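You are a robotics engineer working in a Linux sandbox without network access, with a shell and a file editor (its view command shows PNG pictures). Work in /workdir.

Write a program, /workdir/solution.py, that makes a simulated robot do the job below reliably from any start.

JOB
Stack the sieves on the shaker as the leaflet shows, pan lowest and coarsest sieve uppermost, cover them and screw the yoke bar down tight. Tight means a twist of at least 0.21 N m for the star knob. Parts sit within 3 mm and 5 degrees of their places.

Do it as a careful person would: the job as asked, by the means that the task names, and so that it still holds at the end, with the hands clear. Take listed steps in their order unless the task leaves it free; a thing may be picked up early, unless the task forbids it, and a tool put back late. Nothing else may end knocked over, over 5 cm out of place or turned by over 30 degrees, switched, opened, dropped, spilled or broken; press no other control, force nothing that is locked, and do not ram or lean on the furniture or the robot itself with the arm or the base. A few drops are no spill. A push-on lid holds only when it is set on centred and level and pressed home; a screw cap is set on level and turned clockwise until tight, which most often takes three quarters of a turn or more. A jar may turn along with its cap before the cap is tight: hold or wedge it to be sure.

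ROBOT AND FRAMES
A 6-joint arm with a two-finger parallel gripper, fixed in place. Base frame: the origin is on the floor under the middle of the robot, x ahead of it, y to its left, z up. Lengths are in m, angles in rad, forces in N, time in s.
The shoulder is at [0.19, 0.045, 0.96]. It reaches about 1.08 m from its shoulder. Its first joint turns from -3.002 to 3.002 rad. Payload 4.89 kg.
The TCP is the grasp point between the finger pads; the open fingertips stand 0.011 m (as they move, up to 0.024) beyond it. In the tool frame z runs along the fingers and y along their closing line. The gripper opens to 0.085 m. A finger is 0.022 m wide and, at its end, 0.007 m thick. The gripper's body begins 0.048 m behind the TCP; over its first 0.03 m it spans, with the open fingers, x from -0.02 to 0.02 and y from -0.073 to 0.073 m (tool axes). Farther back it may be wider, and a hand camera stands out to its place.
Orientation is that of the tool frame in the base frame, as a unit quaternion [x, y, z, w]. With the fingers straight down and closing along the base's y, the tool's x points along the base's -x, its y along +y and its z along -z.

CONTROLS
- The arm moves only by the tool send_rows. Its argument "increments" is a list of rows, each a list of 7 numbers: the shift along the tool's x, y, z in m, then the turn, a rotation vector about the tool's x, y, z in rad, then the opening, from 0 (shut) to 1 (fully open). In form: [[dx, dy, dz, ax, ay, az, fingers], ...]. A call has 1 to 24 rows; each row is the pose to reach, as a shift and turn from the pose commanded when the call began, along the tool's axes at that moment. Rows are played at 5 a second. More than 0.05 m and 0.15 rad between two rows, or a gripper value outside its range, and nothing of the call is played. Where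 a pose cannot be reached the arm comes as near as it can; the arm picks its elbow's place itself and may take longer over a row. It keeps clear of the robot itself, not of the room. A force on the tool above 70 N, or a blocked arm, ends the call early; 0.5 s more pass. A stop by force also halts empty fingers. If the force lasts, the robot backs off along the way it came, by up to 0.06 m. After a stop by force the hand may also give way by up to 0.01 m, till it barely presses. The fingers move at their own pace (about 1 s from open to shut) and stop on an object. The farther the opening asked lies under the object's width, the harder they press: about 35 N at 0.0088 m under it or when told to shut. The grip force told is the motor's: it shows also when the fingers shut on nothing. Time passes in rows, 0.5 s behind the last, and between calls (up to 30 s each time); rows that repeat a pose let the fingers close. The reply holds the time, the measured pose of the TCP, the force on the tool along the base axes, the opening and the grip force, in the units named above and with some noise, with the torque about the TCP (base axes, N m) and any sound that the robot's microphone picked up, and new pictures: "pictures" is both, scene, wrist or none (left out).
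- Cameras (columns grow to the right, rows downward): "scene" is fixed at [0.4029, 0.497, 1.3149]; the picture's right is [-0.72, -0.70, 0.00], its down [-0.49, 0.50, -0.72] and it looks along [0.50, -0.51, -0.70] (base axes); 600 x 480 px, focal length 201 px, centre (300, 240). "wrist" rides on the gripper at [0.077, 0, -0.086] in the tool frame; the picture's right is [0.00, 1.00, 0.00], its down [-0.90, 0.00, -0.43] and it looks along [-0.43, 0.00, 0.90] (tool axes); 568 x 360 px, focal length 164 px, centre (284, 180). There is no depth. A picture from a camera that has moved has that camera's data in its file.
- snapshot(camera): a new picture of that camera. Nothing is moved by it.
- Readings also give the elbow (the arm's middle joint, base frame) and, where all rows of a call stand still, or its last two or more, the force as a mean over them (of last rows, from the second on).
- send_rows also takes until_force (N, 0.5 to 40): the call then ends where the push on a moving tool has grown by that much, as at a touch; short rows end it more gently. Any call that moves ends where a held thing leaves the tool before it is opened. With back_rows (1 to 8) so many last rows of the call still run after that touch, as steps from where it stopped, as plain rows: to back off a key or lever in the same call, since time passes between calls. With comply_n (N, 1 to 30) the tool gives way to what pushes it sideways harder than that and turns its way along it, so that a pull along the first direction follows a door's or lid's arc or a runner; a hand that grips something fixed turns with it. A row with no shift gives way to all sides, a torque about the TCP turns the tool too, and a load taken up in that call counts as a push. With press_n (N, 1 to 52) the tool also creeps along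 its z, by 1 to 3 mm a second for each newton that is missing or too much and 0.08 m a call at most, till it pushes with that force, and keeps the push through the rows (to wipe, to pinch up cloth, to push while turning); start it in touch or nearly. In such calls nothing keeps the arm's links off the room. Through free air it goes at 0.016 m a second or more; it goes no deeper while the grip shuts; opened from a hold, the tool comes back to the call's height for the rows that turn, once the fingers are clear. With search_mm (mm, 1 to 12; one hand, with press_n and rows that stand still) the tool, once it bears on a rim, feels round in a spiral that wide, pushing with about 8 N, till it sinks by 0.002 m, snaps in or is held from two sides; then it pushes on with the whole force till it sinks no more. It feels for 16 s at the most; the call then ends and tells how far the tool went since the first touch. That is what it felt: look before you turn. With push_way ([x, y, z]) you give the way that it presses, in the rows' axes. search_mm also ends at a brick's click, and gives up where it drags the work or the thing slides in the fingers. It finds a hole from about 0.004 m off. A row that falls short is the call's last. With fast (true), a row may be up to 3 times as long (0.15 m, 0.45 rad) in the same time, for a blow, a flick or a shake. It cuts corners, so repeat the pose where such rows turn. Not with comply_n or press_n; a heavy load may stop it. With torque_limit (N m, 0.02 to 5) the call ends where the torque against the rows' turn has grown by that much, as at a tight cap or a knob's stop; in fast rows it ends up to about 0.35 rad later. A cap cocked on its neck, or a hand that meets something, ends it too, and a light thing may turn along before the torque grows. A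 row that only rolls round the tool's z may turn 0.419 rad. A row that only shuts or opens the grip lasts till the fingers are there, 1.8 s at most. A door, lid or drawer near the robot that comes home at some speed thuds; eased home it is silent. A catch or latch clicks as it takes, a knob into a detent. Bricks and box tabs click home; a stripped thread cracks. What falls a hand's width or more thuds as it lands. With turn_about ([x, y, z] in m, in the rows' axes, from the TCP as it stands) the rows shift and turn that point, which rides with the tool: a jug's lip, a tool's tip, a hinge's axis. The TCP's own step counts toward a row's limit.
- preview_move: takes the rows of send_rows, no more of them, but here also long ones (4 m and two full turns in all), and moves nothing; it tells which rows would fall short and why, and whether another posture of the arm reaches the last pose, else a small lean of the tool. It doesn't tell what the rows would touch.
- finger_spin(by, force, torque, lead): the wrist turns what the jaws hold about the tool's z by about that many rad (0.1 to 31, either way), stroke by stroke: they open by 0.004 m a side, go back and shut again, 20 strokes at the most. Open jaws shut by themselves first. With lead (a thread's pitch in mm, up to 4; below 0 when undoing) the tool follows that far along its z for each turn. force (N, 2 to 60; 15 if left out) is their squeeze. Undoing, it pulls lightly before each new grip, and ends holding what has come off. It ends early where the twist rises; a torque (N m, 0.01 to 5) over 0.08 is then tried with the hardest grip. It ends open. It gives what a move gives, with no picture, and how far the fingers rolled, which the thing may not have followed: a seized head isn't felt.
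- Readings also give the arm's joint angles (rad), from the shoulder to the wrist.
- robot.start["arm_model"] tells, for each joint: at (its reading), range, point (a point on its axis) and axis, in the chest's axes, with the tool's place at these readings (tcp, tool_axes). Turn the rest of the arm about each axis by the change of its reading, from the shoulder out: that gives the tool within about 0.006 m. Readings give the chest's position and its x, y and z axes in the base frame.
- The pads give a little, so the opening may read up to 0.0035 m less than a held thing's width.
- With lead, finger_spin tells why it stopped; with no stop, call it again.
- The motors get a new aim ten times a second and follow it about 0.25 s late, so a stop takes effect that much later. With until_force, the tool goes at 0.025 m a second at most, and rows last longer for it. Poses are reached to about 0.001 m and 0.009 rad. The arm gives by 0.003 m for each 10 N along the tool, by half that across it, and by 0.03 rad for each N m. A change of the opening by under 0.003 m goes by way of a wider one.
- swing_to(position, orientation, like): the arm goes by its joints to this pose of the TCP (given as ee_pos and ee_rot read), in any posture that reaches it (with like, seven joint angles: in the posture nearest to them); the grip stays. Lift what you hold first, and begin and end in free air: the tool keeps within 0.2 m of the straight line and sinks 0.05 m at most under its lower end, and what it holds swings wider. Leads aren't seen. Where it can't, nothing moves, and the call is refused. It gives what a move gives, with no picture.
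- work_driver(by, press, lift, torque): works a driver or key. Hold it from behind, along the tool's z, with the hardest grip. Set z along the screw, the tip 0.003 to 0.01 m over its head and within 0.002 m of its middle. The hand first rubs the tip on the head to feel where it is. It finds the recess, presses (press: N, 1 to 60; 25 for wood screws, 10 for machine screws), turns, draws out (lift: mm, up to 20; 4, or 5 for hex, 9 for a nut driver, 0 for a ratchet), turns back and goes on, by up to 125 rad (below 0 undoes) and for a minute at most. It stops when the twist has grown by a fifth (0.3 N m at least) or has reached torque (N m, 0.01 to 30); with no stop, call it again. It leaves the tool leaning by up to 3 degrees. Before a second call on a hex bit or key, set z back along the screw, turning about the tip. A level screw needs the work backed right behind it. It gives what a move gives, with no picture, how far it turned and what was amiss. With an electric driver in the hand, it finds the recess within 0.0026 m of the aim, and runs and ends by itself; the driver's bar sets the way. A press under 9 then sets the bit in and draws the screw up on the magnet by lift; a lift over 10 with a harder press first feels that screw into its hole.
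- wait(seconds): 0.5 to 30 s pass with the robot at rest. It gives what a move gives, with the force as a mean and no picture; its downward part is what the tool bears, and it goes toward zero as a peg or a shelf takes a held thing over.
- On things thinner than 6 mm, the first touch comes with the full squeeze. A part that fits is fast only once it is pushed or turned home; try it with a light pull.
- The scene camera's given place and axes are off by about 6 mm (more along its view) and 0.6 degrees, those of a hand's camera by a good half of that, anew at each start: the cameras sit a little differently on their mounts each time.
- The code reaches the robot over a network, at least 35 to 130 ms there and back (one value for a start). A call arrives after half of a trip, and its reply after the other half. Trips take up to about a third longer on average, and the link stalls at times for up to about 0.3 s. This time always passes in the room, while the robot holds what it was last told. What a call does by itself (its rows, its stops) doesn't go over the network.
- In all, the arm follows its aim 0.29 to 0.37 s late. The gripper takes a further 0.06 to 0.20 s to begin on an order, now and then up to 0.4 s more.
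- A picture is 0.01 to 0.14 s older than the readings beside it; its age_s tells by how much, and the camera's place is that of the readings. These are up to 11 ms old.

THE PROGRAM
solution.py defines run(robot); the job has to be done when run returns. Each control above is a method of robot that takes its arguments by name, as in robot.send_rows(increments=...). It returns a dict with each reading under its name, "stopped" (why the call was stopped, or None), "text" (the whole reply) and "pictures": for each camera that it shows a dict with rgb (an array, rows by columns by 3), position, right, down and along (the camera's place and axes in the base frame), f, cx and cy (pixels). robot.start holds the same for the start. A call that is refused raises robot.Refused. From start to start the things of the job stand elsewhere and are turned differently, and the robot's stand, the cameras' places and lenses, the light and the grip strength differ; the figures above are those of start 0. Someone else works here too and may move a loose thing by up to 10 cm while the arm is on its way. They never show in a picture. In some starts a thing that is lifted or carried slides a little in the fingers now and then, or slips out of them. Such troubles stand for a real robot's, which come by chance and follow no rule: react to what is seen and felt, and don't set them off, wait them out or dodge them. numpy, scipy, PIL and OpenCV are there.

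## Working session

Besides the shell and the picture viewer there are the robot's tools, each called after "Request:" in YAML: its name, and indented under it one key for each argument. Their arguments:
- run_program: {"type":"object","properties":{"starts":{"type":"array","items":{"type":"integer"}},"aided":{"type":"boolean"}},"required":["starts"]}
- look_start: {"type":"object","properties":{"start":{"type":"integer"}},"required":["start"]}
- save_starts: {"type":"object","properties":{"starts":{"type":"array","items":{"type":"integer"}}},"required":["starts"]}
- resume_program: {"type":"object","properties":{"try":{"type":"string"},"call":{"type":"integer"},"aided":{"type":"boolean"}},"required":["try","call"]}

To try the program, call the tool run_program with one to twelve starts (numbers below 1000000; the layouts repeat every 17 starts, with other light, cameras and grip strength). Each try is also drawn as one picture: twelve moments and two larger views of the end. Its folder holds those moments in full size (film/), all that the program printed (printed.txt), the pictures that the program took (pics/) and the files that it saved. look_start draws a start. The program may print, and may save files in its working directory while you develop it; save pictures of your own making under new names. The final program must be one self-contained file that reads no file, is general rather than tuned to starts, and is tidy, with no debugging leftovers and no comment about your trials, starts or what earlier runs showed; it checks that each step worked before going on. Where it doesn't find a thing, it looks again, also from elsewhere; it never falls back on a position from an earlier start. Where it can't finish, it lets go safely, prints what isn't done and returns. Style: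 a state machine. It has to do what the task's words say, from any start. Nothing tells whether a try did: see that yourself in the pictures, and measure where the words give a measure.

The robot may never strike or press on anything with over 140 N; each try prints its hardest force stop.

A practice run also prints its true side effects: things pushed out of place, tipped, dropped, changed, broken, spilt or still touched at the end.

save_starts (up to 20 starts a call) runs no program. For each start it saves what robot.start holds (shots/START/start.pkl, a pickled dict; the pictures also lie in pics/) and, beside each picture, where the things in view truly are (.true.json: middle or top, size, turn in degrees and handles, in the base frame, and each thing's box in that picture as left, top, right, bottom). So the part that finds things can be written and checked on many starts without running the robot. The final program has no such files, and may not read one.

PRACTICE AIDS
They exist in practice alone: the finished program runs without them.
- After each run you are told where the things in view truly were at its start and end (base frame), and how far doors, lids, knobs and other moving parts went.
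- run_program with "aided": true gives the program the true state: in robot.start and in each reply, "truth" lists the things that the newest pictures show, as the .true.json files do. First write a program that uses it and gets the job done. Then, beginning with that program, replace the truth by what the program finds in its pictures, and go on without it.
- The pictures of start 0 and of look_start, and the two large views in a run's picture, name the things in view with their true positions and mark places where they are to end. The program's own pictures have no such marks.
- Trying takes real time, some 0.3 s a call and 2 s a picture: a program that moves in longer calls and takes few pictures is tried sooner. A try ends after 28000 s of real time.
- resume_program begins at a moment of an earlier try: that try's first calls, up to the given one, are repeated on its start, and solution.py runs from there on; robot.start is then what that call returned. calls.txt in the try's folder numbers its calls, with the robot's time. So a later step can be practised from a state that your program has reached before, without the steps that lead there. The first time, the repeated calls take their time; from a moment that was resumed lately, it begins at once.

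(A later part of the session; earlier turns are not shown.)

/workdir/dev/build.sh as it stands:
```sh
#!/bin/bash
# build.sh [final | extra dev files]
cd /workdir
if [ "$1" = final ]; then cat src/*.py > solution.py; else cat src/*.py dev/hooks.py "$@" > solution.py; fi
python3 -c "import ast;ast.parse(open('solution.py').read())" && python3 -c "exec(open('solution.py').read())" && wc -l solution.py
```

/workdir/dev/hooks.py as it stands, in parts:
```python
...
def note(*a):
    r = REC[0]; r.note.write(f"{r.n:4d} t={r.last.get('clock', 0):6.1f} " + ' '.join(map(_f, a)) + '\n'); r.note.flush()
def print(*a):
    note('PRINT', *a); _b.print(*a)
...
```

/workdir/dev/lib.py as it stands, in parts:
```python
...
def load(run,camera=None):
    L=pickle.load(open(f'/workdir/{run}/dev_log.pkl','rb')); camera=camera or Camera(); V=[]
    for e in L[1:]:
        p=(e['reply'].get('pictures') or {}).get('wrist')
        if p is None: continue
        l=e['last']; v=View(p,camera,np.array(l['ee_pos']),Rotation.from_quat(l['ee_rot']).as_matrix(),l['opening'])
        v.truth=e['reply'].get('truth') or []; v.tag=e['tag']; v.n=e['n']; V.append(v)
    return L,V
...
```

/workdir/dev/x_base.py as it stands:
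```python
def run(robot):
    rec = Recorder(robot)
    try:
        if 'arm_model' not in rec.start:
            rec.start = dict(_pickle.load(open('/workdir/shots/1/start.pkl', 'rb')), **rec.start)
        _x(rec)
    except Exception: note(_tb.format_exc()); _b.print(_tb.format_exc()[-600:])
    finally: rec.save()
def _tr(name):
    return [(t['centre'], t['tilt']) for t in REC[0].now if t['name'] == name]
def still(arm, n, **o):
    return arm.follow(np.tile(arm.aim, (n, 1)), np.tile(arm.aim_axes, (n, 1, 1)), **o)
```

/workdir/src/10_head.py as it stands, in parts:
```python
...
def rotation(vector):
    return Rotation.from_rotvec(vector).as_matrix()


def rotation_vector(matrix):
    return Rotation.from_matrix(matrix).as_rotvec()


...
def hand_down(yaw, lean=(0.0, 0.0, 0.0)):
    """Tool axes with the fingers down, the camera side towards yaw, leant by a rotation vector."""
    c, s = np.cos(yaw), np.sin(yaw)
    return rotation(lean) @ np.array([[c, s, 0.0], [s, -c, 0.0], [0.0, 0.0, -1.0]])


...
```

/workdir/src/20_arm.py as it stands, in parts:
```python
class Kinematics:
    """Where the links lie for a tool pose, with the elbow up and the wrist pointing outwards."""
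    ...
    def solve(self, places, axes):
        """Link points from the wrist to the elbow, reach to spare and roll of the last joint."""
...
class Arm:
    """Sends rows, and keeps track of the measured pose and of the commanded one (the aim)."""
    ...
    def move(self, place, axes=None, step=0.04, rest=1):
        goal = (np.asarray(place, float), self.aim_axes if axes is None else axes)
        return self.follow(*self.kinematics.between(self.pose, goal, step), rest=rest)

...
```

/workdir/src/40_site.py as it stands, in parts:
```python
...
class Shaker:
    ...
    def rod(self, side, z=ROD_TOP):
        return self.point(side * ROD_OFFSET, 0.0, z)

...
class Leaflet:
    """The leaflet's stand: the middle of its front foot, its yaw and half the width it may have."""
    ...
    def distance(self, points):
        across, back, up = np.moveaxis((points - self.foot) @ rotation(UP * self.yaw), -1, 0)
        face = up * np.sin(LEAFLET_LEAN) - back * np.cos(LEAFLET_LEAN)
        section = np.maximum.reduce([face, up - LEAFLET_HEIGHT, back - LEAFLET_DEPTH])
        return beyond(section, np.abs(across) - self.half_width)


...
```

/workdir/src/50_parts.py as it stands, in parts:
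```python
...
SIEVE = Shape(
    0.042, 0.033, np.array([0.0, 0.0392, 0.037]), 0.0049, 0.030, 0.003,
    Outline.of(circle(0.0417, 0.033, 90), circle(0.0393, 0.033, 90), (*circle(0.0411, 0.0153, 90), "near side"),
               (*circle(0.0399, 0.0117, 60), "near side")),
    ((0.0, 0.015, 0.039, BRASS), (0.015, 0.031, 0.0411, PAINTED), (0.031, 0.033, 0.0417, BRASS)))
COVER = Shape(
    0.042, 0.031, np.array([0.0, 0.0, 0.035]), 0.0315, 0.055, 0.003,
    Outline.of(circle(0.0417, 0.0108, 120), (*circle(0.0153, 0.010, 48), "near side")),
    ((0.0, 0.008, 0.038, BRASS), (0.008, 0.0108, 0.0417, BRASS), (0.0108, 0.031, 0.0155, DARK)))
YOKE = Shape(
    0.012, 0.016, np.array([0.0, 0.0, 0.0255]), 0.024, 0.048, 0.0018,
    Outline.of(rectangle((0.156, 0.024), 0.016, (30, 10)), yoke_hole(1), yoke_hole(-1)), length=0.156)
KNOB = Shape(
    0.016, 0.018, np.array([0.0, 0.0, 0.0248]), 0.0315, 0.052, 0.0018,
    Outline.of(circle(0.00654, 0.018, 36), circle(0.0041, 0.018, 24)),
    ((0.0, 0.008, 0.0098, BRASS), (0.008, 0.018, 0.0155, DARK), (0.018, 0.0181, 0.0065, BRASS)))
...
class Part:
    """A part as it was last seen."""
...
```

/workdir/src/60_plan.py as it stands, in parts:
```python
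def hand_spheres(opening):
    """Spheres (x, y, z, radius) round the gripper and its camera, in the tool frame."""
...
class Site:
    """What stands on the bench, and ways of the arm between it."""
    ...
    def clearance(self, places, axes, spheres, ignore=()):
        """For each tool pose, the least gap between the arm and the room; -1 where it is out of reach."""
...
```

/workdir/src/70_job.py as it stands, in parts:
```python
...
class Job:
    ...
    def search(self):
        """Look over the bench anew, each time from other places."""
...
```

```bash
cd /workdir; cut -c1-260 runs/020_start5/dev_log.txt | head -90
```

```text
   0 t=   0.0 == survey pan
  22 t=  41.0     cpu 25.132
  22 t=  41.0     [('', [0.337, 0.442], 0.75), ('', [0.795, -0.092], 0.92), ('', [0.525, 0.346], 0.82), ('', [0.473, 0.456], 0.82), ('pan', [0.567, -0.082], 0.65), ('grit sieve', [0.357, 0.116], 0.52), ('gravel sieve', [0.457, 0.0], 0.49), ('dust sieve', [0.22
  22 t=  41.0 == choose pan
  22 t=  41.0 == approach pan
  25 t=  69.9     fit 2 q 0.621 [0.5663 -0.0831 0.7400] moved(tool) [-0.0009 -0.0011 -0.0000] rot [0.0, 0.0, 0.0] truth catch pan d=[0.0003 0.0019 -0.0005] tilt 0
  25 t=  69.9 == grasp pan
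  29 t=  76.0     fit 2 q 0.624 [0.5671 -0.0806 0.7400] moved(tool) [0.0001 0.0026 -0.0000] rot [0.0, 0.0, 0.0] truth catch pan d=[0.0001 0.0024 -0.0005] tilt 0
  29 t=  76.0     fit 4 q 0.560 [0.5641 -0.0786 0.7398] moved(tool) [0.0035 0.0008 0.0002] rot [-0.0, 4.2, 0.0] truth catch pan d=[-0.0029 0.0044 -0.0007] tilt 0
  30 t=  78.2 == carry pan
  32 t=  86.9 == seat pan
  33 t=  86.9     fit 4 q 0.667 [0.5300 0.1838 0.8245] moved(tool) [0.0006 0.0020 -0.0036] rot [-0.0, -1.4, 0.0] truth catch pan d=[0.0010 0.0068 0.0030] tilt 0
  33 t=  86.9     grip SLID [1.5, -37.2, 32.9] [1.7, -0.0] truth catch pan d=[0.0008 0.0020 0.0033] tilt 0
  35 t=  90.3     send_rows {'until_force': 2.5} stopped: stopped in row 5: touch sound: None [0.5597 0.1981 0.8363] 0.005 [0.5, 1.1, -0.7] [0.02, -0.04, -0.03] 
  36 t=  93.3     press sank 5.400 foot-seat [-0.2, 1.0, 4.2] F [0.27, 0.86, 0.98]
  37 t=  96.4     press sank 0.000 foot-seat [-0.2, 1.0, 4.2] F [-0.28, 0.45, 2.57]
  39 t=  97.7     fit 4 q 0.661 [0.5293 0.1815 0.8099] moved(tool) [-0.0004 -0.0002 0.0006] rot [-0.0, -1.4, -0.0] truth catch pan d=[0.0013 0.0065 0.0034] tilt 1
  39 t=  97.7     grip SLID [1.1, -37.4, 33.5] [3.0, -0.0] truth catch pan d=[0.0011 0.0017 0.0037] tilt 1
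  41 t= 101.1     send_rows {'until_force': 2.5} stopped: stopped in row 5: touch sound: None [0.5596 0.1981 0.8363] 0.005 [0.5, 0.6, -1.7] [0.05, 0.01, 0.01] 
  42 t= 104.2     press sank 4.800 foot-seat [-0.0, 0.6, 4.4] F [0.12, 0.91, 1.66]
  43 t= 107.3     press sank 0.000 foot-seat [-0.0, 0.5, 4.4] F [-0.28, 0.7, 2.66]
  45 t= 108.5     fit 4 q 0.600 [0.5288 0.1816 0.8095] moved(tool) [0.0003 -0.0002 0.0000] rot [0.0, 1.8, -0.0] truth catch pan d=[0.0008 0.0066 0.0030] tilt 2
  45 t= 108.5     grip SLID [1.5, -37.6, 33.6] [1.2, -0.0] truth catch pan d=[0.0006 0.0017 0.0032] tilt 2
  47 t= 112.0     send_rows {'until_force': 2.5} stopped: stopped in row 6: touch sound: None [0.5579 0.2008 0.8359] 0.005 [0.8, -0.5, -0.7] [0.02, -0.02, 0.06] 
  48 t= 115.1     press sank 4.300 foot-seat [-0.6, 2.1, 4.4] F [1.94, -0.62, 0.77]
  49 t= 118.1     press sank 1.000 foot-seat [-0.3, 1.9, 3.7] F [-0.3, -0.21, 2.59]
  50 t= 121.2     press sank 0.000 foot-seat [-0.3, 1.9, 3.7] F [-0.17, 0.01, 2.64]
  52 t= 122.5     fit 4 q 0.672 [0.5300 0.1830 0.8107] moved(tool) [-0.0005 0.0005 -0.0002] rot [-0.0, -1.9, 0.0] truth catch pan d=[0.0010 0.0060 0.0032] tilt 1
  52 t= 122.5     grip SLID [1.0, -37.1, 33.3] [3.1, -0.0] truth catch pan d=[0.0008 0.0012 0.0036] tilt 1
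  54 t= 125.2     send_rows {'until_force': 2.5} stopped: stopped in row 3: touch sound: None [0.5609 0.1959 0.8386] 0.005 [-1.0, 1.1, -0.8] [0.0, -0.02, -0.03] 
  55 t= 128.2     press sank 3.000 foot-seat [0.5, 0.0, 8.5] F [-0.08, 2.21, 1.69]
  56 t= 131.3     press sank 4.200 foot-seat [1.1, 0.6, 4.3] F [-0.08, 0.47, 1.63]
  57 t= 134.4     press sank 0.000 foot-seat [1.1, 0.6, 4.4] F [-0.68, 0.59, 2.71]
  59 t= 135.7     fit 4 q 0.631 [0.5305 0.1812 0.8106] moved(tool) [-0.0006 -0.0001 0.0002] rot [-0.0, -0.7, 0.0] truth catch pan d=[0.0015 0.0062 0.0031] tilt 2
  59 t= 135.7     grip same [1.0, -37.1, 33.3] [3.1, -0.0] truth catch pan d=[0.0010 0.0019 0.0036] tilt 2
  61 t= 138.8     send_rows {'until_force': 2.5} stopped: stopped in row 4: touch sound: None [0.5615 0.1995 0.8363] 0.005 [-0.6, 0.8, -1.2] [-0.01, 0.01, -0.02] 
  62 t= 141.9     press sank 4.700 foot-seat [1.1, 1.7, 4.4] F [-0.9, -0.23, 1.34]
  63 t= 144.9     press sank 0.100 foot-seat [1.0, 1.6, 4.3] F [-0.2, 0.65, 2.87]
  65 t= 146.2     fit 4 q 0.678 [0.5305 0.1816 0.8104] moved(tool) [-0.0008 -0.0005 0.0006] rot [-0.0, -1.8, -0.0] truth catch pan d=[0.0015 0.0066 0.0029] tilt 2
  65 t= 146.2     grip SLID [0.2, -37.6, 33.8] [4.9, -0.0] truth catch pan d=[0.0012 0.0018 0.0033] tilt 2
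  67 t= 149.2     send_rows {'until_force': 2.5} stopped: stopped in row 4: touch sound: None [0.5582 0.1965 0.8384] 0.005 [0.9, 0.7, -0.7] [-0.01, -0.03, -0.02] 
  68 t= 152.2     press sank 4.000 foot-seat [-1.2, -0.2, 7.3] F [1.33, 1.61, 1.1]
  69 t= 155.3     press sank 2.000 foot-seat [-0.4, 1.1, 5.3] F [0.87, 0.62, 2.05]
  70 t= 158.4     press sank 0.000 foot-seat [-0.3, 1.1, 5.3] F [0.07, 0.03, 2.82]
  71 t= 159.7 PRINT pan: it does not go into its place
  71 t= 159.7     cpu 3.206
  71 t= 159.7 == set_down pan
  74 t= 171.9     send_rows {'until_force': 4.0} stopped: stopped in row 17: touch sound: None [0.6153 -0.0580 0.7786] 0.005 [0.2, -0.2, -1.1] [0.09, -0.01, 0.03] 
  76 t= 175.3 == approach pan
  79 t= 177.5     fit 2 q 0.617 [0.5997 -0.0925 0.7400] moved(tool) [-0.0019 -0.0011 -0.0000] rot [0.0, 0.0, 0.0] truth catch pan d=[-0.0003 0.0015 -0.0005] tilt 0
  79 t= 177.5 == grasp pan
  83 t= 183.6     fit 2 q 0.631 [0.5994 -0.0905 0.7400] moved(tool) [0.0009 0.0017 -0.0000] rot [0.0, 0.0, 0.0] truth catch pan d=[0.0004 0.0025 -0.0005] tilt 0
  83 t= 183.6     fit 4 q 0.512 [0.5962 -0.0882 0.7401] moved(tool) [0.0038 0.0011 -0.0001] rot [0.0, 4.2, -0.0] truth catch pan d=[-0.0028 0.0048 -0.0004] tilt 0
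  84 t= 185.8 == carry pan
  86 t= 194.4 == seat pan
  87 t= 194.4     fit 4 q 0.515 [0.5301 0.1800 0.8223] moved(tool) [-0.0017 -0.0004 0.0017] rot [-0.0, -4.2, 0.0] truth catch pan d=[0.0011 0.0040 -0.0012] tilt 0
  87 t= 194.4     grip SLID [-1.7, -39.6, 38.7] [4.4, -0.2] truth catch pan d=[0.0009 -0.0012 -0.0009] tilt 0
  89 t= 198.9     send_rows {'until_force': 2.5} stopped: stopped in row 11: touch sound: None [0.5606 0.1999 0.8357] 0.005 [-0.9, 0.3, -0.4] [0.02, -0.01, 0.0] 
  90 t= 201.9     press sank 2.600 foot-seat [0.2, -1.1, 1.0] F [-0.43, 0.24, 1.73]
  91 t= 205.0     press sank 0.000 foot-seat [0.3, -1.2, 1.0] F [-0.57, 0.26, 2.82]
  93 t= 208.2 == inspect pan
  94 t= 208.2     fit 2 q 0.458 [0.5300 0.1773 0.7940] moved(tool) [0.0004 0.0012 0.0000] rot [0.0, 0.0, 0.0] truth catch pan d=[0.0010 0.0013 0.0005] tilt 0
  94 t= 208.2 == choose dust sieve
  94 t= 208.2 == approach dust sieve
  95 t= 213.5 PRINT dust sieve: the way to it is blocked
  95 t= 213.5 == search dust sieve
 116 t= 254.6     cpu 15.345
 116 t= 254.6     [('', [0.339, 0.442], 0.79), ('', [0.797, -0.092], 0.98), ('', [0.525, 0.346], 0.83), ('', [0.473, 0.456], 0.83), ('gravel sieve', [0.459, 0.002], 0.58), ('grit sieve', [0.359, 0.118], 0.55), ('sand sieve', [0.717, 0.104], 0.43), ('dust sieve
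 116 t= 254.6 == choose dust sieve
 116 t= 254.6 == approach dust sieve
 118 t= 279.0 PRINT dust sieve: the way to it is blocked
 118 t= 279.0 == search dust sieve
 139 t= 316.9     cpu 15.485
 139 t= 316.9     [('', [0.339, 0.44], 0.73), ('', [0.795, -0.092], 0.84), ('', [0.525, 0.344], 0.8), ('', [0.473, 0.456], 0.8), ('dust sieve', [0.219, 0.314], 0.48), ('grit sieve', [0.351, 0.118], 0.45), ('gravel sieve', [0.457, 0.0], 0.43), ('sand sieve', [0
 139 t= 316.9 == choose dust sieve
 139 t= 316.9 == approach dust sieve
 141 t= 341.5 PRINT dust sieve: the way to it is blocked
 141 t= 341.5 == search dust sieve
 162 t= 382.3     cpu 14.259
 162 t= 382.3     [('', [0.337, 0.442], 0.76), ('', [0.795, -0.092], 0.88), ('', [0.471, 0.456], 0.8), ('', [0.525, 0.344], 0.8), ('grit sieve', [0.357, 0.116], 0.5), ('dust sieve', [0.221, 0.316], 0.49), ('gravel sieve', [0.459, 0.0], 0.47), ('sand sieve', [0
 162 t= 382.3 == choose dust sieve
 162 t= 382.3 == approach dust sieve
 164 t= 405.6 PRINT dust sieve: the way to it is blocked
 164 t= 405.6 == search dust sieve
 185 t= 444.6     cpu 14.602
 185 t= 444.6     [('', [0.339, 0.442], 0.79), ('', [0.795, -0.092], 0.99), ('', [0.525, 0.346], 0.85), ('', [0.473, 0.456], 0.83), ('grit sieve', [0.357, 0.116], 0.66), ('gravel sieve', [0.459, 0.002], 0.55), ('dust sieve', [0.223, 0.316], 0.47), ('sand sieve
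 185 t= 444.6 == choose dust sieve
 185 t= 444.6 == approach dust sieve
 187 t= 468.2 PRINT dust sieve: the way to it is blocked
 187 t= 468.2 == search dust sieve
```

```bash
cd /workdir && grep -n "==\|PRINT" runs/020_start15/dev_log.txt | cut -c1-100 | tail -50 | head -32; tail -40 runs/020_start15/dev_log.txt | cut -c1-260 | head -24
```

```text
49:  79 t= 184.2 == choose grit sieve
50:  79 t= 184.2 == approach grit sieve
53:  86 t= 197.1 == grasp grit sieve
56:  91 t= 205.4 == carry grit sieve
57:  94 t= 217.2 == seat grit sieve
63: 101 t= 230.9 == inspect grit sieve
65: 102 t= 230.9 == choose gravel sieve
66: 102 t= 230.9 == approach gravel sieve
68: 106 t= 238.8 == grasp gravel sieve
71: 111 t= 246.9 == carry gravel sieve
72: 113 t= 254.4 == seat gravel sieve
78: 120 t= 268.2 == inspect gravel sieve
80: 121 t= 268.2 == choose cover
81: 121 t= 268.2 == approach cover
83: 125 t= 276.3 == grasp cover
86: 130 t= 284.6 == carry cover
87: 132 t= 291.4 == seat cover
93: 139 t= 305.1 == inspect cover
95: 140 t= 305.1 == choose yoke bar
96: 140 t= 305.1 == approach yoke bar
99: 144 t= 315.6 == grasp yoke bar
102: 149 t= 325.6 == carry yoke bar
103: 152 t= 337.2 == seat yoke bar
109: 159 t= 352.5 == inspect yoke bar
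111: 160 t= 352.5 == choose star knob
112: 160 t= 352.5 == approach star knob
114: 164 t= 361.5 == grasp star knob
117: 169 t= 369.5 == carry star knob
118: 169 t= 369.5 == set_down star knob
120: 173 t= 379.6 == approach star knob
122: 176 t= 382.8 == grasp star knob
124: 179 t= 388.8 PRINT star knob: the fingers met something
 191 t= 405.2 PRINT star knob: the fingers met something
 191 t= 405.2 == approach star knob
 194 t= 407.3     fit 2 q 1.000 [0.5286 0.3873 0.7400] moved(tool) [0.0000 -0.0001 -0.0000] rot [0.0, 0.0, 0.0] truth star knob d=[-0.0004 -0.0007 0.0000] tilt 0
 194 t= 407.3 == grasp star knob
 196 t= 412.0     send_rows {'until_force': 6.0} stopped: stopped in row 10: the arm was blocked (forearm on something outside); the commanded pose is now the measured one sound: None [0.5262 0.3911 0.7861] 0.052 [0.1, 0.2, -0.5] [0.01, -0.02, 0.0] 
 197 t= 413.3 PRINT star knob: the fingers met something
 197 t= 413.3 == approach star knob
 200 t= 415.4     fit 2 q 1.000 [0.5287 0.3875 0.7400] moved(tool) [-0.0002 0.0002 -0.0000] rot [0.0, 0.0, 0.0] truth star knob d=[-0.0003 -0.0005 0.0000] tilt 0
 200 t= 415.4 == grasp star knob
 202 t= 420.1     send_rows {'until_force': 6.0} stopped: stopped in row 10: the arm was blocked (forearm on something outside); the commanded pose is now the measured one sound: None [0.5254 0.3929 0.7861] 0.052 [0.3, -0.3, 0.4] [-0.02, -0.05, -0.01] 
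 203 t= 421.3 PRINT star knob: the fingers met something
 203 t= 421.3 == approach star knob
 206 t= 423.5     fit 2 q 1.000 [0.5286 0.3874 0.7400] moved(tool) [0.0002 -0.0000 -0.0000] rot [0.0, 0.0, 0.0] truth star knob d=[-0.0004 -0.0006 0.0000] tilt 0
 206 t= 423.5 == grasp star knob
 208 t= 428.2     send_rows {'until_force': 6.0} stopped: stopped in row 10: the arm was blocked (forearm on something outside); the commanded pose is now the measured one sound: None [0.5232 0.3942 0.7845] 0.052 [-0.1, -0.7, -0.8] [0.0, -0.05, 0.03] 
 209 t= 429.4 PRINT star knob: the fingers met something
 209 t= 429.4 == approach star knob
 212 t= 431.6     fit 2 q 1.000 [0.5286 0.3874 0.7400] moved(tool) [0.0000 0.0000 -0.0000] rot [0.0, 0.0, 0.0] truth star knob d=[-0.0004 -0.0006 0.0000] tilt 0
 212 t= 431.6 == grasp star knob
 214 t= 436.2     send_rows {'until_force': 6.0} stopped: stopped in row 10: the arm was blocked (forearm on something outside); the commanded pose is now the measured one sound: None [0.5251 0.3939 0.7850] 0.052 [0.3, -0.1, -0.4] [-0.01, 0.02, 0.01] 
 215 t= 437.5 PRINT star knob: the fingers met something
 215 t= 437.5 Traceback (most recent call last):
  File "solution.py", line 1715, in run
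    try: _run(rec)
```

View /workdir/runs/020_start15/film.png

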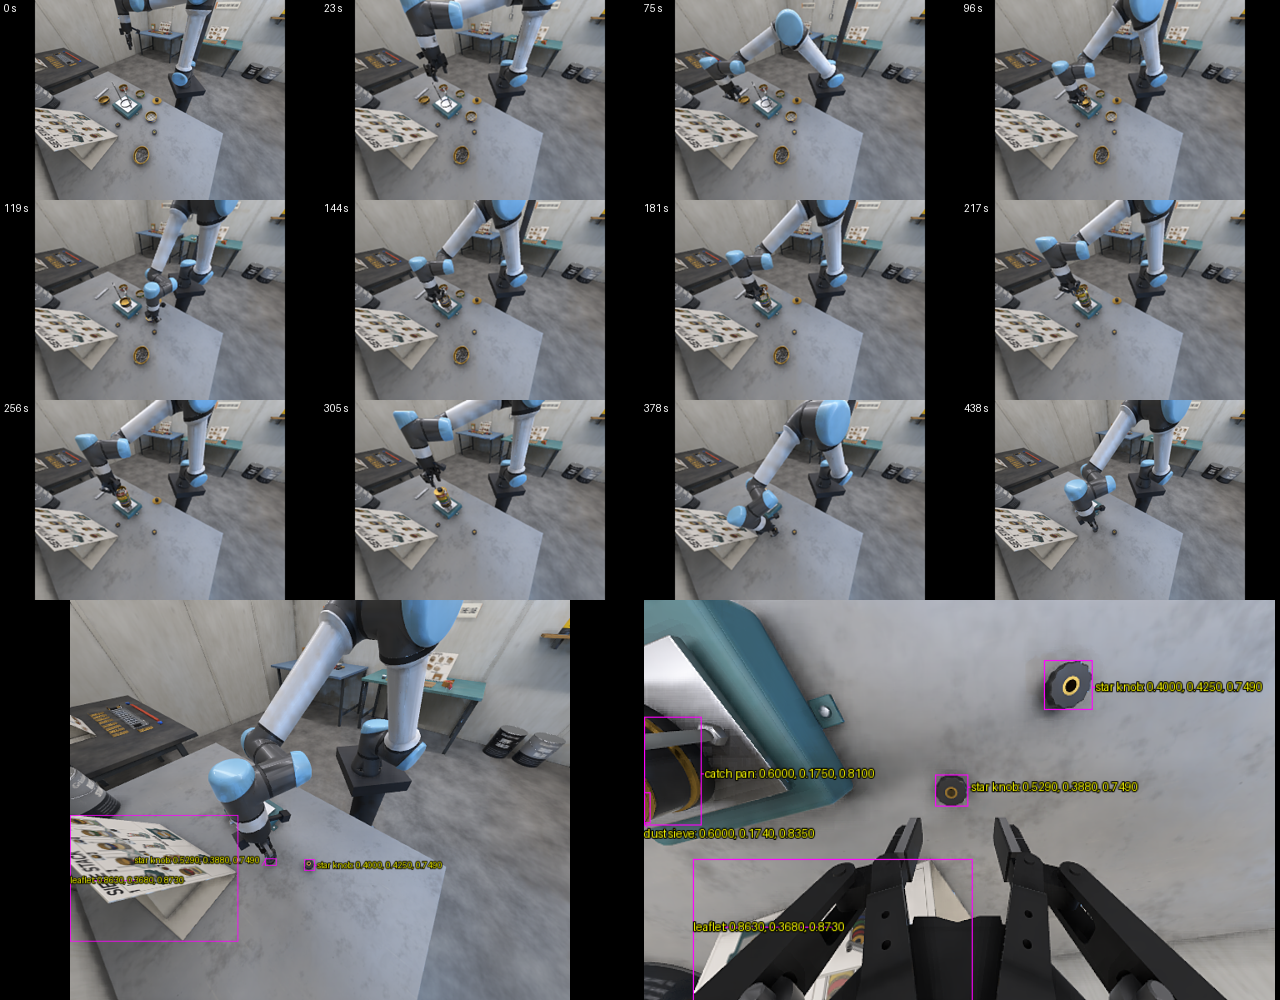

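```bash
cd /workdir && cat >> dev/lib.py <<'E'
SH=dict(SIEVE=SIEVE,COVER=COVER,YOKE=YOKE,KNOB=KNOB)
def snaps(run): return pickle.load(open(f'/workdir/{run}/dev_snap.pkl','rb'))
def site_of(s):
    K=Kinematics(s['start']); P=lambda t: Part(SH[t[0]],*t[1:])
    S=Site(K,Shaker(*s['shaker']),Leaflet(*s['leaflet']),[P(t) for t in s['loose']],[P(t) for t in s['fitted']])
    return S,(S.loose+S.fitted)[s['part']] if s['part'] is not None else None
def fk(start,q):
    m=start['arm_model']; C=np.array(start['chest axes']); P=np.array(m['point'])@C+start['chest position']; A=np.array(m['axis'])@C
    P=np.vstack([P,np.array(m['tcp'])@C+start['chest position']])
    for i in range(7):
        R=rotation(A[i]*(q[i]-m['at'][i])); P[i+1:]=(P[i+1:]-P[i])@R.T+P[i]; A[i+1:]=A[i+1:]@R.T
    return P,A
E
cat > dev/t1.py <<'E'
exec(open('/workdir/dev/lib.py').read())
run='runs/020_start15'; L=pickle.load(open(run+'/dev_log.pkl','rb')); s=snaps(run)[-1]; S,part=site_of(s)
for e in L:
    r=e['reply']
    if 'blocked' in (r.get('stopped') or ''):
        pl=np.array(r['ee_pos']); A=Rotation.from_quat(r['ee_rot']).as_matrix()
        links,sp,roll=S.kinematics.solve(pl[None],A[None]); P,Ax=fk(s['start'],r['joint angles'])
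        print(e['n'],r['joint angles'],'clear',S.clearance(pl[None],A[None],hand_spheres(.052),[part]))
        if e['n']>210:
            print(np.array(links)[:,0]); print(P); print(r['elbow'])
        for nm,a,b in (('model',links[2][0],links[3][0]),):
            pts=a+np.linspace(0,1,50)[:,None]*(b-a); d=S.distance(pts,[part]); print(nm,d.min(),d.argmin()/49)
print([S.shaker.rod(k) for k in (1,-1)])
run='runs/020_start5'; L=pickle.load(open(run+'/dev_log.pkl','rb'))
for e in L:
    if e['n'] in (95,117,118): print(e['n'],e['rows'],e['reply']['text'][:700])
E
python3 dev/t1.py; head -4 runs/020_start5/dev_log.txt | cut -c250-; grep -c blocked runs/020*/dev_log.txt
```

```text
178 [0.482, 0.569, 0.0, 1.847, 2.436, 1.576, -0.047] clear [0.0233]
model 0.07532161536255877 0.0
184 [0.482, 0.565, 0.0, 1.848, 2.435, 1.573, -0.047] clear [0.0243]
model 0.07634831600304616 0.0
190 [0.48, 0.571, 0.0, 1.843, 2.426, 1.566, -0.051] clear [0.0227]
model 0.07469267133788117 0.0
196 [0.478, 0.567, 0.0, 1.845, 2.429, 1.574, -0.044] clear [0.0231]
model 0.07511097968643829 0.0
202 [0.48, 0.567, 0.0, 1.845, 2.431, 1.571, -0.044] clear [0.0234]
model 0.07537893863401664 0.0
208 [0.483, 0.569, 0.0, 1.845, 2.429, 1.571, -0.044] clear [0.0234]
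model 0.07541905456029833 0.0
214 [0.482, 0.569, 0.0, 1.847, 2.438, 1.573, -0.047] clear [0.0233]
[[0.5201 0.392  1.027 ]
 [0.4315 0.3457 1.0248]
 [0.4903 0.2331 1.0248]
 [0.2597 0.1125 1.3179]]
[[ 0.06    0.0001  0.96  ]
 [-0.004   0.1224  0.96  ]
 [-0.004   0.1224  0.96  ]
 [ 0.2596  0.1125  1.318 ]
 [ 0.4901  0.2331  1.0248]
 [ 0.4312  0.3457  1.0248]
 [ 0.5218  0.3929  0.927 ]
 [ 0.5247  0.3941  0.785 ]]
[0.26, 0.1116, 1.318]
model 0.07531185724599049 0.0
[array([0.6436, 0.1313, 0.978 ]), array([0.5558, 0.219 , 0.978 ])]
95 22 clock: 213.5
ee_pos: [0.2478, 0.3157, 1.0481]
ee_rot: [-0.294, 0.956, 0.004, -0.002]
force: [0.7, 0.7, -0.3]
moment: [0.01, 0.01, 0.03]
opening: 0.0295
grasp_force: 0.1
joint angles: [0.654, -0.346, 0.0, 2.094, 1.747, 1.562, 0.058]
elbow: [-0.0604, -0.0828, 1.36]
out of reach, approached as far as the arm can: row 22 (row 22: the arm would meet the robot's body; short by 0.017 m and 0.07 rad)
joints allow a turn about the tool's z of: [2.967, -2.967]
chest position: [-0.0, 0.0002, 0.9598]
chest axes: [[1.0, 0.0001, 0.0], [-0.0001, 1.0, 0.0], [0.0, 0.0, 1.0]]
117 22 clock: 274.9
ee_pos: [0.4962, 0.154, 1.0499]
ee_rot: [-0.032, 0.999, 0.0, 0.001]
force: [-0.4, -0.5, -0.2]
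moment: [0.01, 0.0, -0.01]
opening: 0.0306
grasp_force: 0.0
joint angles: [0.045, -0.093, 0.0, 1.897, 1.808, 1.571, -0.019]
elbow: [0.0235, 0.003, 1.3815]
joints allow a turn about the tool's z of: [2.967, -2.967]
chest position: [-0.0, 0.0002, 0.9598]
chest axes: [[1.0, 0.0, 0.0], [0.0, 1.0, 0.0], [0.0, 0.0, 1.0]]
118 22 clock: 279.0
ee_pos: [0.2543, 0.3036, 1.0516]
ee_rot: [-0.422, 0.907, 0.0, 0.002]
force: [-0.6, -0.1, -0.2]
moment: [0.01, -0.01, -0.01]
opening: 0.0306
grasp_force: 0.1
joint angles: [0.621, -0.368, 0.0, 2.101, 1.735, 1.571, -0.25]
elbow: [-0.0726, -0.0845, 1.3556]
out of reach, approached as far as the arm can: row 17 (row 17: the arm would meet the robot's body; short by 0.015 m and 0.0 rad)
joints allow a turn about the tool's z of: [3.316, -2.793]
chest position: [-0.0, 0.0002, 0.9598]
chest axes: [[1.0, 0.0001, 0.0], [-0.0001, 1.0, 0.0], [0.0, 0.0, 1.0]]


eve', [0.221, 0.314], 0.47), ('sand sieve', [0.715, 0.106], 0.44)] [0.5294 0.1763 0.0000] [-0.0020 0.0004 -0.0014 -0.0008 -0.0046 0.0032]

runs/020_start10/dev_log.txt:0
runs/020_start11/dev_log.txt:0
runs/020_start12/dev_log.txt:1
runs/020_start13/dev_log.txt:0
runs/020_start14/dev_log.txt:0
runs/020_start15/dev_log.txt:7
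runs/020_start16/dev_log.txt:0
runs/020_start5/dev_log.txt:9
runs/020_start6/dev_log.txt:0
runs/020_start7/dev_log.txt:0
runs/020_start8/dev_log.txt:0
runs/020_start9/dev_log.txt:0
```

```bash
cd /workdir && cat > dev/t2.py <<'E'
exec(open('/workdir/dev/lib.py').read())
best={}
for run in sorted(glob.glob('/workdir/runs/020_*')):
    run=run[9:]; L=pickle.load(open(run+'/dev_log.pkl','rb')); SN=snaps(run); Q=[]
    for e in L[1:]:
        r=e['reply']
        if 'joint angles' not in r: continue
        Q.append([*r['joint angles'],*r['ee_pos']])
        if 'out of reach' in r['text']: print(run,e['n'],e['tag'],r['ee_pos'],r['joint angles'],r['text'].split('out of reach')[1].split('\n')[0][35:])
        s=[x for x in SN if x['n']<e['n']]
        if not s: continue
        S,part=site_of(s[-1]); pl=np.array(r['ee_pos']); A=Rotation.from_quat(r['ee_rot']).as_matrix()
        links=np.array(S.kinematics.solve(pl[None],A[None])[0])[:,0]; side=(links[1]-links[2]); side/=np.linalg.norm(side)
        d=S.distance(np.vstack([links[:3],links[2]-.04*side]),[part]); bl='blocked' in (r.get('stopped') or '')
        if bl and '15' not in run: print('BLOCK',run,e['n'],e['tag'],d,r['stopped'][:90],pl)
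        if not bl:
            for k in range(4): best.setdefault(k,[]).append((round(d[k],3),run[9:],e['n']))
    Q=np.array(Q); i=Q[:,3].argmax(); j=Q[:,1].argmin(); print(run,'max elbow',Q[i],'min shoulder',Q[j,[1,3,7,8,9]])
for k in best: print(k,sorted(best[k])[:6])
E
python3 dev/t2.py | cut -c1-230; cat dev/x_map.py | head -30
```

```text
runs/020_start10 max elbow [0.265  0.438  0.     2.122  2.559  1.571  0.094  0.5026 0.259  0.7753] min shoulder [-0.113   1.534   0.5196 -0.0004  1.1992]
runs/020_start11 max elbow [-0.126   0.45    0.      2.147   2.597   1.571   0.761   0.561   0.0714  0.7652] min shoulder [-0.113   1.531   0.5194  0.0007  1.1999]
BLOCK runs/020_start12 211 grasp [0.1378 0.1498 0.0789 0.0832] stopped in row 1: the arm was blocked (forearm on something outside); the commanded pose i [0.6219 0.2905 0.7837]
runs/020_start12 max elbow [0.178  0.271  0.     2.424  2.697  1.566  0.003  0.4135 0.2009 0.7743] min shoulder [-0.307   2.068   0.2664  0.3201  1.0489]
runs/020_start13 max elbow [ 0.19   -0.059   0.      2.616   2.557   1.573   0.183   0.3212  0.186   0.8155] min shoulder [-0.349   2.257   0.3127  0.242   0.9874]
runs/020_start14 max elbow [0.552  0.171  0.     2.566  2.742  1.571  0.023  0.2684 0.286  0.7766] min shoulder [-0.386   2.117   0.2705  0.2833  1.049 ]
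runs/020_start15 max elbow [0.033  0.115  0.     2.653  2.766  1.574  0.033  0.3468 0.1426 0.7747] min shoulder [-0.272   2.512   0.3476  0.1433  0.8837]
runs/020_start16 max elbow [0.068  0.246  0.     2.445  2.693  1.569  0.07   0.4244 0.1596 0.7773] min shoulder [-0.133   2.231   0.3892 -0.2345  0.942 ]
runs/020_start5 95 approach [0.2478, 0.3157, 1.0481] [0.654, -0.346, 0.0, 2.094, 1.747, 1.562, 0.058]  row 22 (row 22: the arm would meet the robot's body; short by 0.017 m and 0.07 rad)
runs/020_start5 118 approach [0.2543, 0.3036, 1.0516] [0.621, -0.368, 0.0, 2.101, 1.735, 1.571, -0.25]  row 17 (row 17: the arm would meet the robot's body; short by 0.015 m and 0.0 rad)
runs/020_start5 126 search [0.2458, 0.2722, 1.0498] [0.552, -0.457, 0.0, 2.154, 1.695, 1.569, -0.735]  row 2 (row 2: the arm would meet the robot's body; short by 0.008 m and 0.0 rad)
runs/020_start5 141 approach [0.2549, 0.2981, 1.0489] [0.607, -0.379, 0.0, 2.114, 1.738, 1.573, -0.264]  row 17 (row 17: the arm would meet the robot's body; short by 0.017 m and 0.0 rad)
runs/020_start5 164 approach [0.2534, 0.3009, 1.0496] [0.614, -0.375, 0.0, 2.112, 1.738, 1.569, -0.255]  row 17 (row 17: the arm would meet the robot's body; short by 0.015 m and 0.0 rad)
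runs/020_start5 187 approach [0.2534, 0.302, 1.0509] [0.62, -0.372, 0.0, 2.105, 1.735, 1.573, -0.255]  row 17 (row 17: the arm would meet the robot's body; short by 0.01 m and 0.0 rad)
runs/020_start5 195 search [0.246, 0.2746, 1.0493] [0.559, -0.45, 0.0, 2.152, 1.702, 1.571, 0.278]  row 4 (row 4: the arm would meet the robot's body; short by 0.007 m and 0.0 rad)
runs/020_start5 210 approach [0.2543, 0.3004, 1.0511] [0.614, -0.374, 0.0, 2.105, 1.733, 1.573, -0.26]  row 17 (row 17: the arm would meet the robot's body; short by 0.018 m and 0.0 rad)
runs/020_start5 233 approach [0.2546, 0.3022, 1.0505] [0.616, -0.368, 0.0, 2.103, 1.733, 1.571, -0.257]  row 17 (row 17: the arm would meet the robot's body; short by 0.015 m and 0.0 rad)
runs/020_start5 max elbow [ 0.45   -0.469   0.      2.161   1.688   1.567  -0.838   0.2677  0.2499  1.0495] min shoulder [-0.469   2.161   0.2677  0.2499  1.0495]
runs/020_start6 max elbow [0.234  0.082  0.     2.78   2.862  1.573  0.058  0.2651 0.1859 0.7645] min shoulder [-0.548   2.482   0.2662  0.1871  0.9414]
runs/020_start7 max elbow [0.539  0.243  0.     2.457  2.7    1.571  0.014  0.3089 0.305  0.7763] min shoulder [-0.115   1.534   0.5186  0.0002  1.1992]
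runs/020_start8 max elbow [0.888  0.218  0.     2.501  2.721  1.573  0.01   0.1792 0.3584 0.7754] min shoulder [-0.318   2.393   0.2459  0.2818  0.9322]
runs/020_start9 max elbow [ 0.63    0.288   0.      2.457   2.747   1.573  -0.065   0.2829  0.3274  0.7642] min shoulder [-0.113   1.534   0.5198  0.0016  1.199 ]
0 [(np.float64(0.081), 'start9', 176), (np.float64(0.081), 'start9', 177), (np.float64(0.097), 'start8', 162), (np.float64(0.097), 'start8', 163), (np.float64(0.098), 'start9', 175), (np.float64(0.101), 'start7', 172)]
1 [(np.float64(0.082), 'start15', 28), (np.float64(0.082), 'start15', 29), (np.float64(0.083), 'start10', 174), (np.float64(0.083), 'start6', 65), (np.float64(0.083), 'start6', 66), (np.float64(0.084), 'start10', 173)]
2 [(np.float64(0.066), 'start16', 168), (np.float64(0.066), 'start16', 169), (np.float64(0.067), 'start10', 204), (np.float64(0.067), 'start10', 205), (np.float64(0.068), 'start12', 210), (np.float64(0.069), 'start12', 272)]
3 [(np.float64(0.054), 'start16', 168), (np.float64(0.054), 'start16', 169), (np.float64(0.056), 'start11', 219), (np.float64(0.057), 'start11', 218), (np.float64(0.059), 'start11', 225), (np.float64(0.059), 'start11', 226)]
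def _x(robot):
    arm = Arm(robot); arm.fingers = 0.0
    A = arm.axes; C = np.array([0.6336, 0.2113, 0.0])
    home = at_height(C, 1.011)
    def st():
        r = arm.reading
        return f"p={((arm.place - home) @ A * 1e3).round(1)[:2].tolist()} z={arm.place[2]:.4f} F={(np.array(r.get('mean force', r['force'])) @ A).round(1).tolist()} M={(np.array(r['moment']) @ A).round(2).tolist()}"
    for off in [(0, 0), (1.2, 0), (0, 1.2), (-1.2, 0), (0, -1.2), (2.2, 0), (0, 2.2), (-2.2, 0), (0, -2.2), (3.5, 0), (0, 3.5), (0, 0)]:
        P = home + A @ np.r_[off, 0] * 1e-3
        arm.move(arm.aim + P - arm.place, A @ arm.axes.T @ arm.aim_axes)
        arm.feel(-UP * 0.04, 2.0, 0.001); a = st(); t0 = arm.reading['clock']
        still(arm, 18, press_n=4.0, comply_n=1.0); arm.aim_at_measured()
        arm.picture()
        note('OFF', off, a, '\n       ->', st(), _tr('yoke bar')[:1], 'rot', (rotation_vector(arm.axes @ A.T) @ A).round(3).tolist(), arm.stopped)
        arm.shift(UP * (1.011 - arm.place[2]), step=0.004)
```

```bash
cd /workdir && cat > dev/x_body.py <<'E'
import re
def _x(robot):
    arm = Arm(robot); K = arm.kinematics; arm.fingers = 0.4
    arm.move(np.array([0.45, 0.1, 1.1]), hand_down(np.pi))
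    first = True
    for yaw in (180, 225, 90, 300):
        for z in (0.78, 0.87, 0.96, 1.05, 1.12):
            out = []
            for y in (-0.45, -0.3, -0.15, 0.0, 0.12, 0.2, 0.28, 0.36, 0.45, 0.56):
                xs = 0.42 - 0.018 * np.arange(23); A = hand_down(np.radians(yaw))
                rows = [[*map(float, (np.array([x, y, z]) - arm.aim) @ arm.aim_axes), *map(float, rotation_vector(arm.aim_axes.T @ A)), 0.4] for x in xs]
                t = robot.r.preview_move(increments=rows)['text']
                m = re.search(r'row (\d+): ([^;)]*)', t)
                if first and m: note(t); first = False
                out.append('   -   ' if not m else f"{xs[int(m.group(1)) - 1]:.3f}{'B' if 'body' in m.group(2) else m.group(2)[:14]} ")
            note(yaw, z, ' '.join(out))
E
dev/build.sh dev/x_base.py dev/x_body.py
```

```text
1745 solution.py
```

Request:
run_program:
  starts: [5]
  aided: true

```text
start 5: the program ran to its end; ended at 20 s after 201 calls; force stops 0; side effects: none; picture: runs/021_start5/film.png
truly, at the start (base frame, m): catch pan middle [0.566, -0.085, 0.757], turned 139.0 degrees; dust sieve middle [0.219, 0.315, 0.757], turned -146.0 degrees; sand sieve middle [0.718, 0.103, 0.757], turned 54.0 degrees; grit sieve middle [0.353, 0.114, 0.757], turned 5.0 degrees; gravel sieve middle [0.456, -0.003, 0.757], turned 52.0 degrees; sieve cover middle [0.338, 0.442, 0.755], turned -32.0 degrees; yoke bar middle [0.796, -0.093, 0.748], turned -72.0 degrees; star knob middle [0.526, 0.346, 0.749], turned 76.0 degrees; star knob middle [0.472, 0.457, 0.749], turned -124.0 degrees
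truly, at the end (base frame, m): catch pan middle [0.566, -0.085, 0.757], turned 139.0 degrees; dust sieve middle [0.219, 0.315, 0.757], turned -146.0 degrees; sand sieve middle [0.718, 0.103, 0.757], turned 54.0 degrees; grit sieve middle [0.353, 0.114, 0.757], turned 5.0 degrees; gravel sieve middle [0.456, -0.003, 0.757], turned 52.0 degrees; sieve cover middle [0.338, 0.442, 0.755], turned -32.0 degrees; yoke bar middle [0.796, -0.093, 0.748], turned -72.0 degrees; star knob middle [0.526, 0.346, 0.749], turned 76.0 degrees; star knob middle [0.472, 0.457, 0.749], turned -124.0 degrees
```

```bash
cd /workdir && cut -c14-260 runs/021_start5/dev_log.txt; python3 -c "
import pickle
for s in (5,6,15):
    L=pickle.load(open(f'/workdir/runs/020_start{s}/dev_log.pkl','rb')); print(L[0]['reply']['pictures']['scene']['position'])"
```

```text
 would fall short: row 23 (row 23: the arm would meet the robot's body; short by 0.007 m and 0.0 rad; no clear posture reaches the last pose from here; it does with the tool turned by [-0.192, 0.192, 0.0] rad about the base axes)
 180 0.780 0.024B  0.078B  0.276B  0.312B  0.294B  0.240B     -       -       -       -   
 180 0.870    -    0.078B  0.186B  0.240B  0.240B  0.150B  0.150B     -       -       -   
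 180 0.960    -    0.078B  0.168B  0.240B  0.168B  0.114B  0.222B  0.114B     -       -   
 180 1.050    -    0.078B  0.078B  0.204B  0.132B  0.114B  0.240B  0.186B     -       -   
 180 1.120    -    0.078B  0.024B  0.186the arm can't   0.114the arm can't   0.132B  0.240B  0.204B     -       -   
 225 0.780 0.024B  0.078B  0.276B  0.312B  0.294B  0.240B     -       -       -       -   
 225 0.870    -    0.078B  0.168B  0.258B  0.204B  0.150B  0.150B     -       -       -   
 225 0.960    -    0.078B  0.132B  0.240B  0.186B  0.132B  0.222B  0.114B     -       -   
 225 1.050    -    0.078B  0.096joint 6 at its  0.204B  0.150B  0.132B  0.240B  0.186B     -       -   
 225 1.120    -    0.078B  0.096joint 6 at its  0.186the arm can't   0.114the arm can't   0.132B  0.240B  0.204B     -       -   
 90 0.780 0.024B  0.078B  0.276B  0.312B  0.294B  0.222B     -       -       -       -   
 90 0.870    -    0.078B  0.222B  0.240B  0.222B  0.150B  0.150B     -       -       -   
 90 0.960    -    0.078B  0.132B  0.222B  0.204B  0.114B  0.222B  0.096B     -       -   
 90 1.050    -    0.078B  0.078B  0.204B  0.150B  0.114B  0.240B  0.186B     -       -   
 90 1.120    -    0.078B     -    0.186the arm can't   0.114the arm can't   0.132B  0.240B  0.204B     -       -   
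 300 0.780 0.420joint 6 at its  0.402joint 6 at its  0.312joint 6 at its  0.312B  0.294B  0.222B     -       -       -       -   
 300 0.870 0.420joint 6 at its  0.402joint 6 at its  0.312joint 6 at its  0.240B  0.204B  0.150B  0.150B     -       -       -   
 300 0.960 0.420joint 6 at its  0.402joint 6 at its  0.312joint 6 at its  0.222B  0.186B  0.114B  0.222B  0.096B     -       -   
 300 1.050 0.420joint 6 at its  0.402joint 6 at its  0.312joint 6 at its  0.204joint 6 at its  0.150B  0.132B  0.240B  0.186B     -       -   
 300 1.120 0.420joint 6 at its  0.402joint 6 at its  0.312joint 6 at its  0.204joint 6 at its  0.114the arm can't   0.132B  0.240B  0.204B     -       -   
[0.0539 0.6478 1.4753]
[ 0.2206 -0.496   1.4748]
[0.3994 0.6462 1.3146]
```

```bash
cd /workdir && cat > dev/t3.py <<'E'
exec(open('/workdir/dev/lib.py').read())
rows=[]
for run in sorted(glob.glob('/workdir/runs/020_*')):
    run=run[9:]; L=pickle.load(open(run+'/dev_log.pkl','rb')); SN=snaps(run); seen=set()
    for e in L[1:]:
        r=e['reply']
        if 'joint angles' not in r: continue
        s=[x for x in SN if x['n']<e['n']]
        if not s: continue
        S,part=site_of(s[-1]); pl=np.array(r['ee_pos']); A=Rotation.from_quat(r['ee_rot']).as_matrix()
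        w,k,end,el=np.array(S.kinematics.solve(pl[None],A[None])[0])[:,0]; side=(k-end); side/=np.linalg.norm(side)
        al=(end-el); al/=np.linalg.norm(al); pe=np.cross(side,al); bl='blocked' in (r.get('stopped') or '')
        for sd in (1,-1):
            p=S.shaker.rod(sd)-end; v=np.array([p@al,p@pe,p@side]); key=(sd,tuple((v*70).round()),bl)
            if np.linalg.norm(v)<.095 and key not in seen: seen.add(key); rows.append((bl,run[9:],e['n'],len(S.fitted),v.round(3)))
for r in rows: print(*r)
E
python3 dev/t3.py; grep -B6 -A8 blocked runs/020_start12/dev_log.txt | cut -c1-230
```

```text
False start10 203 7 [ 0.084  0.019 -0.023]
False start10 204 7 [ 0.07  -0.004 -0.023]
False start11 218 7 [ 0.002  0.06  -0.05 ]
False start11 225 7 [ 0.061 -0.021 -0.057]
False start12 209 7 [ 0.089  0.003 -0.009]
False start12 210 7 [ 0.071 -0.021 -0.009]
True start12 211 7 [ 0.083 -0.02  -0.01 ]
False start12 271 7 [ 0.094 -0.002 -0.01 ]
False start15 171 7 [-0.001  0.066 -0.038]
False start15 177 7 [ 0.079  0.01  -0.037]
True start15 178 7 [ 0.069 -0.007 -0.043]
False start15 183 7 [ 0.08   0.009 -0.035]
True start15 184 7 [ 0.071 -0.007 -0.043]
False start16 163 7 [-0.026  0.072 -0.044]
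False start16 168 7 [ 0.01   0.057 -0.043]
False start16 175 7 [ 0.061 -0.029 -0.037]
False start8 47 1 [ 0.06  -0.013 -0.067]
False start9 181 7 [-0.016  0.064 -0.067]
False start9 188 7 [ 0.069 -0.036 -0.002]
 201 t= 454.3 == carry star knob
 201 t= 454.3 == set_down star knob
 203 t= 460.1     send_rows {'until_force': 4.0} stopped: stopped in row 19: touch sound: None [0.6256 0.2899 0.7669] 0.032 [-0.8, -0.3, 0.2] [-0.01, 0.01, -0.04] 
 205 t= 463.3 == approach star knob
 208 t= 466.7     fit 2 q 1.000 [0.6270 0.2900 0.7400] moved(tool) [-0.0002 0.0005 -0.0000] rot [0.0, 0.0, 0.0] truth star knob d=[0.0000 0.0010 0.0000] tilt 0
 208 t= 466.7 == grasp star knob
 211 t= 472.7     send_rows {} stopped: stopped in row 1: the arm was blocked (forearm on something outside); the commanded pose is now the measured one sound: None [0.6219 0.2905 0.7837] 0.032 [0.1, 0.5, 0.1] [-0.03, 0.01, -0.01]
 212 t= 472.7     fit 2 q 0.550 [0.6263 0.2910 0.7400] moved(tool) [0.0007 0.0010 -0.0000] rot [0.0, 0.0, 0.0] truth star knob d=[0.0063 0.0010 -0.0090] tilt 0
 212 t= 472.7     fit 4 q 0.983 [0.6206 0.2909 0.7483] moved(tool) [0.0056 -0.0000 -0.0084] rot [0.0, -0.5, 0.0] truth star knob d=[0.0006 0.0009 -0.0007] tilt 0
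 213 t= 475.0 == carry star knob
 215 t= 485.3 == seat star knob
 216 t= 485.3     fit 4 q 0.983 [0.7086 0.0633 1.0068] moved(tool) [0.0003 0.0003 -0.0006] rot [0.0, 0.9, -0.0] truth star knob d=[0.0006 0.0003 -0.0002] tilt 0
 216 t= 485.3     grip same [-3.7, -0.2, 43.8] [-0.9, 0.3] truth star knob d=[0.0066 -0.0009 -0.0090] tilt 0
 218 t= 490.2     send_rows {'until_force': 2.5} stopped: stopped in row 15: touch sound: None [0.7092 0.0622 1.0126] 0.032 [0.8, -0.3, 0.1] [0.02, 0.03, -0.03] 
 219 t= 493.3     press sank 0.000 foot-seat [-0.1, 0.3, -5.1] F [-0.37, 0.03, 3.51]
```

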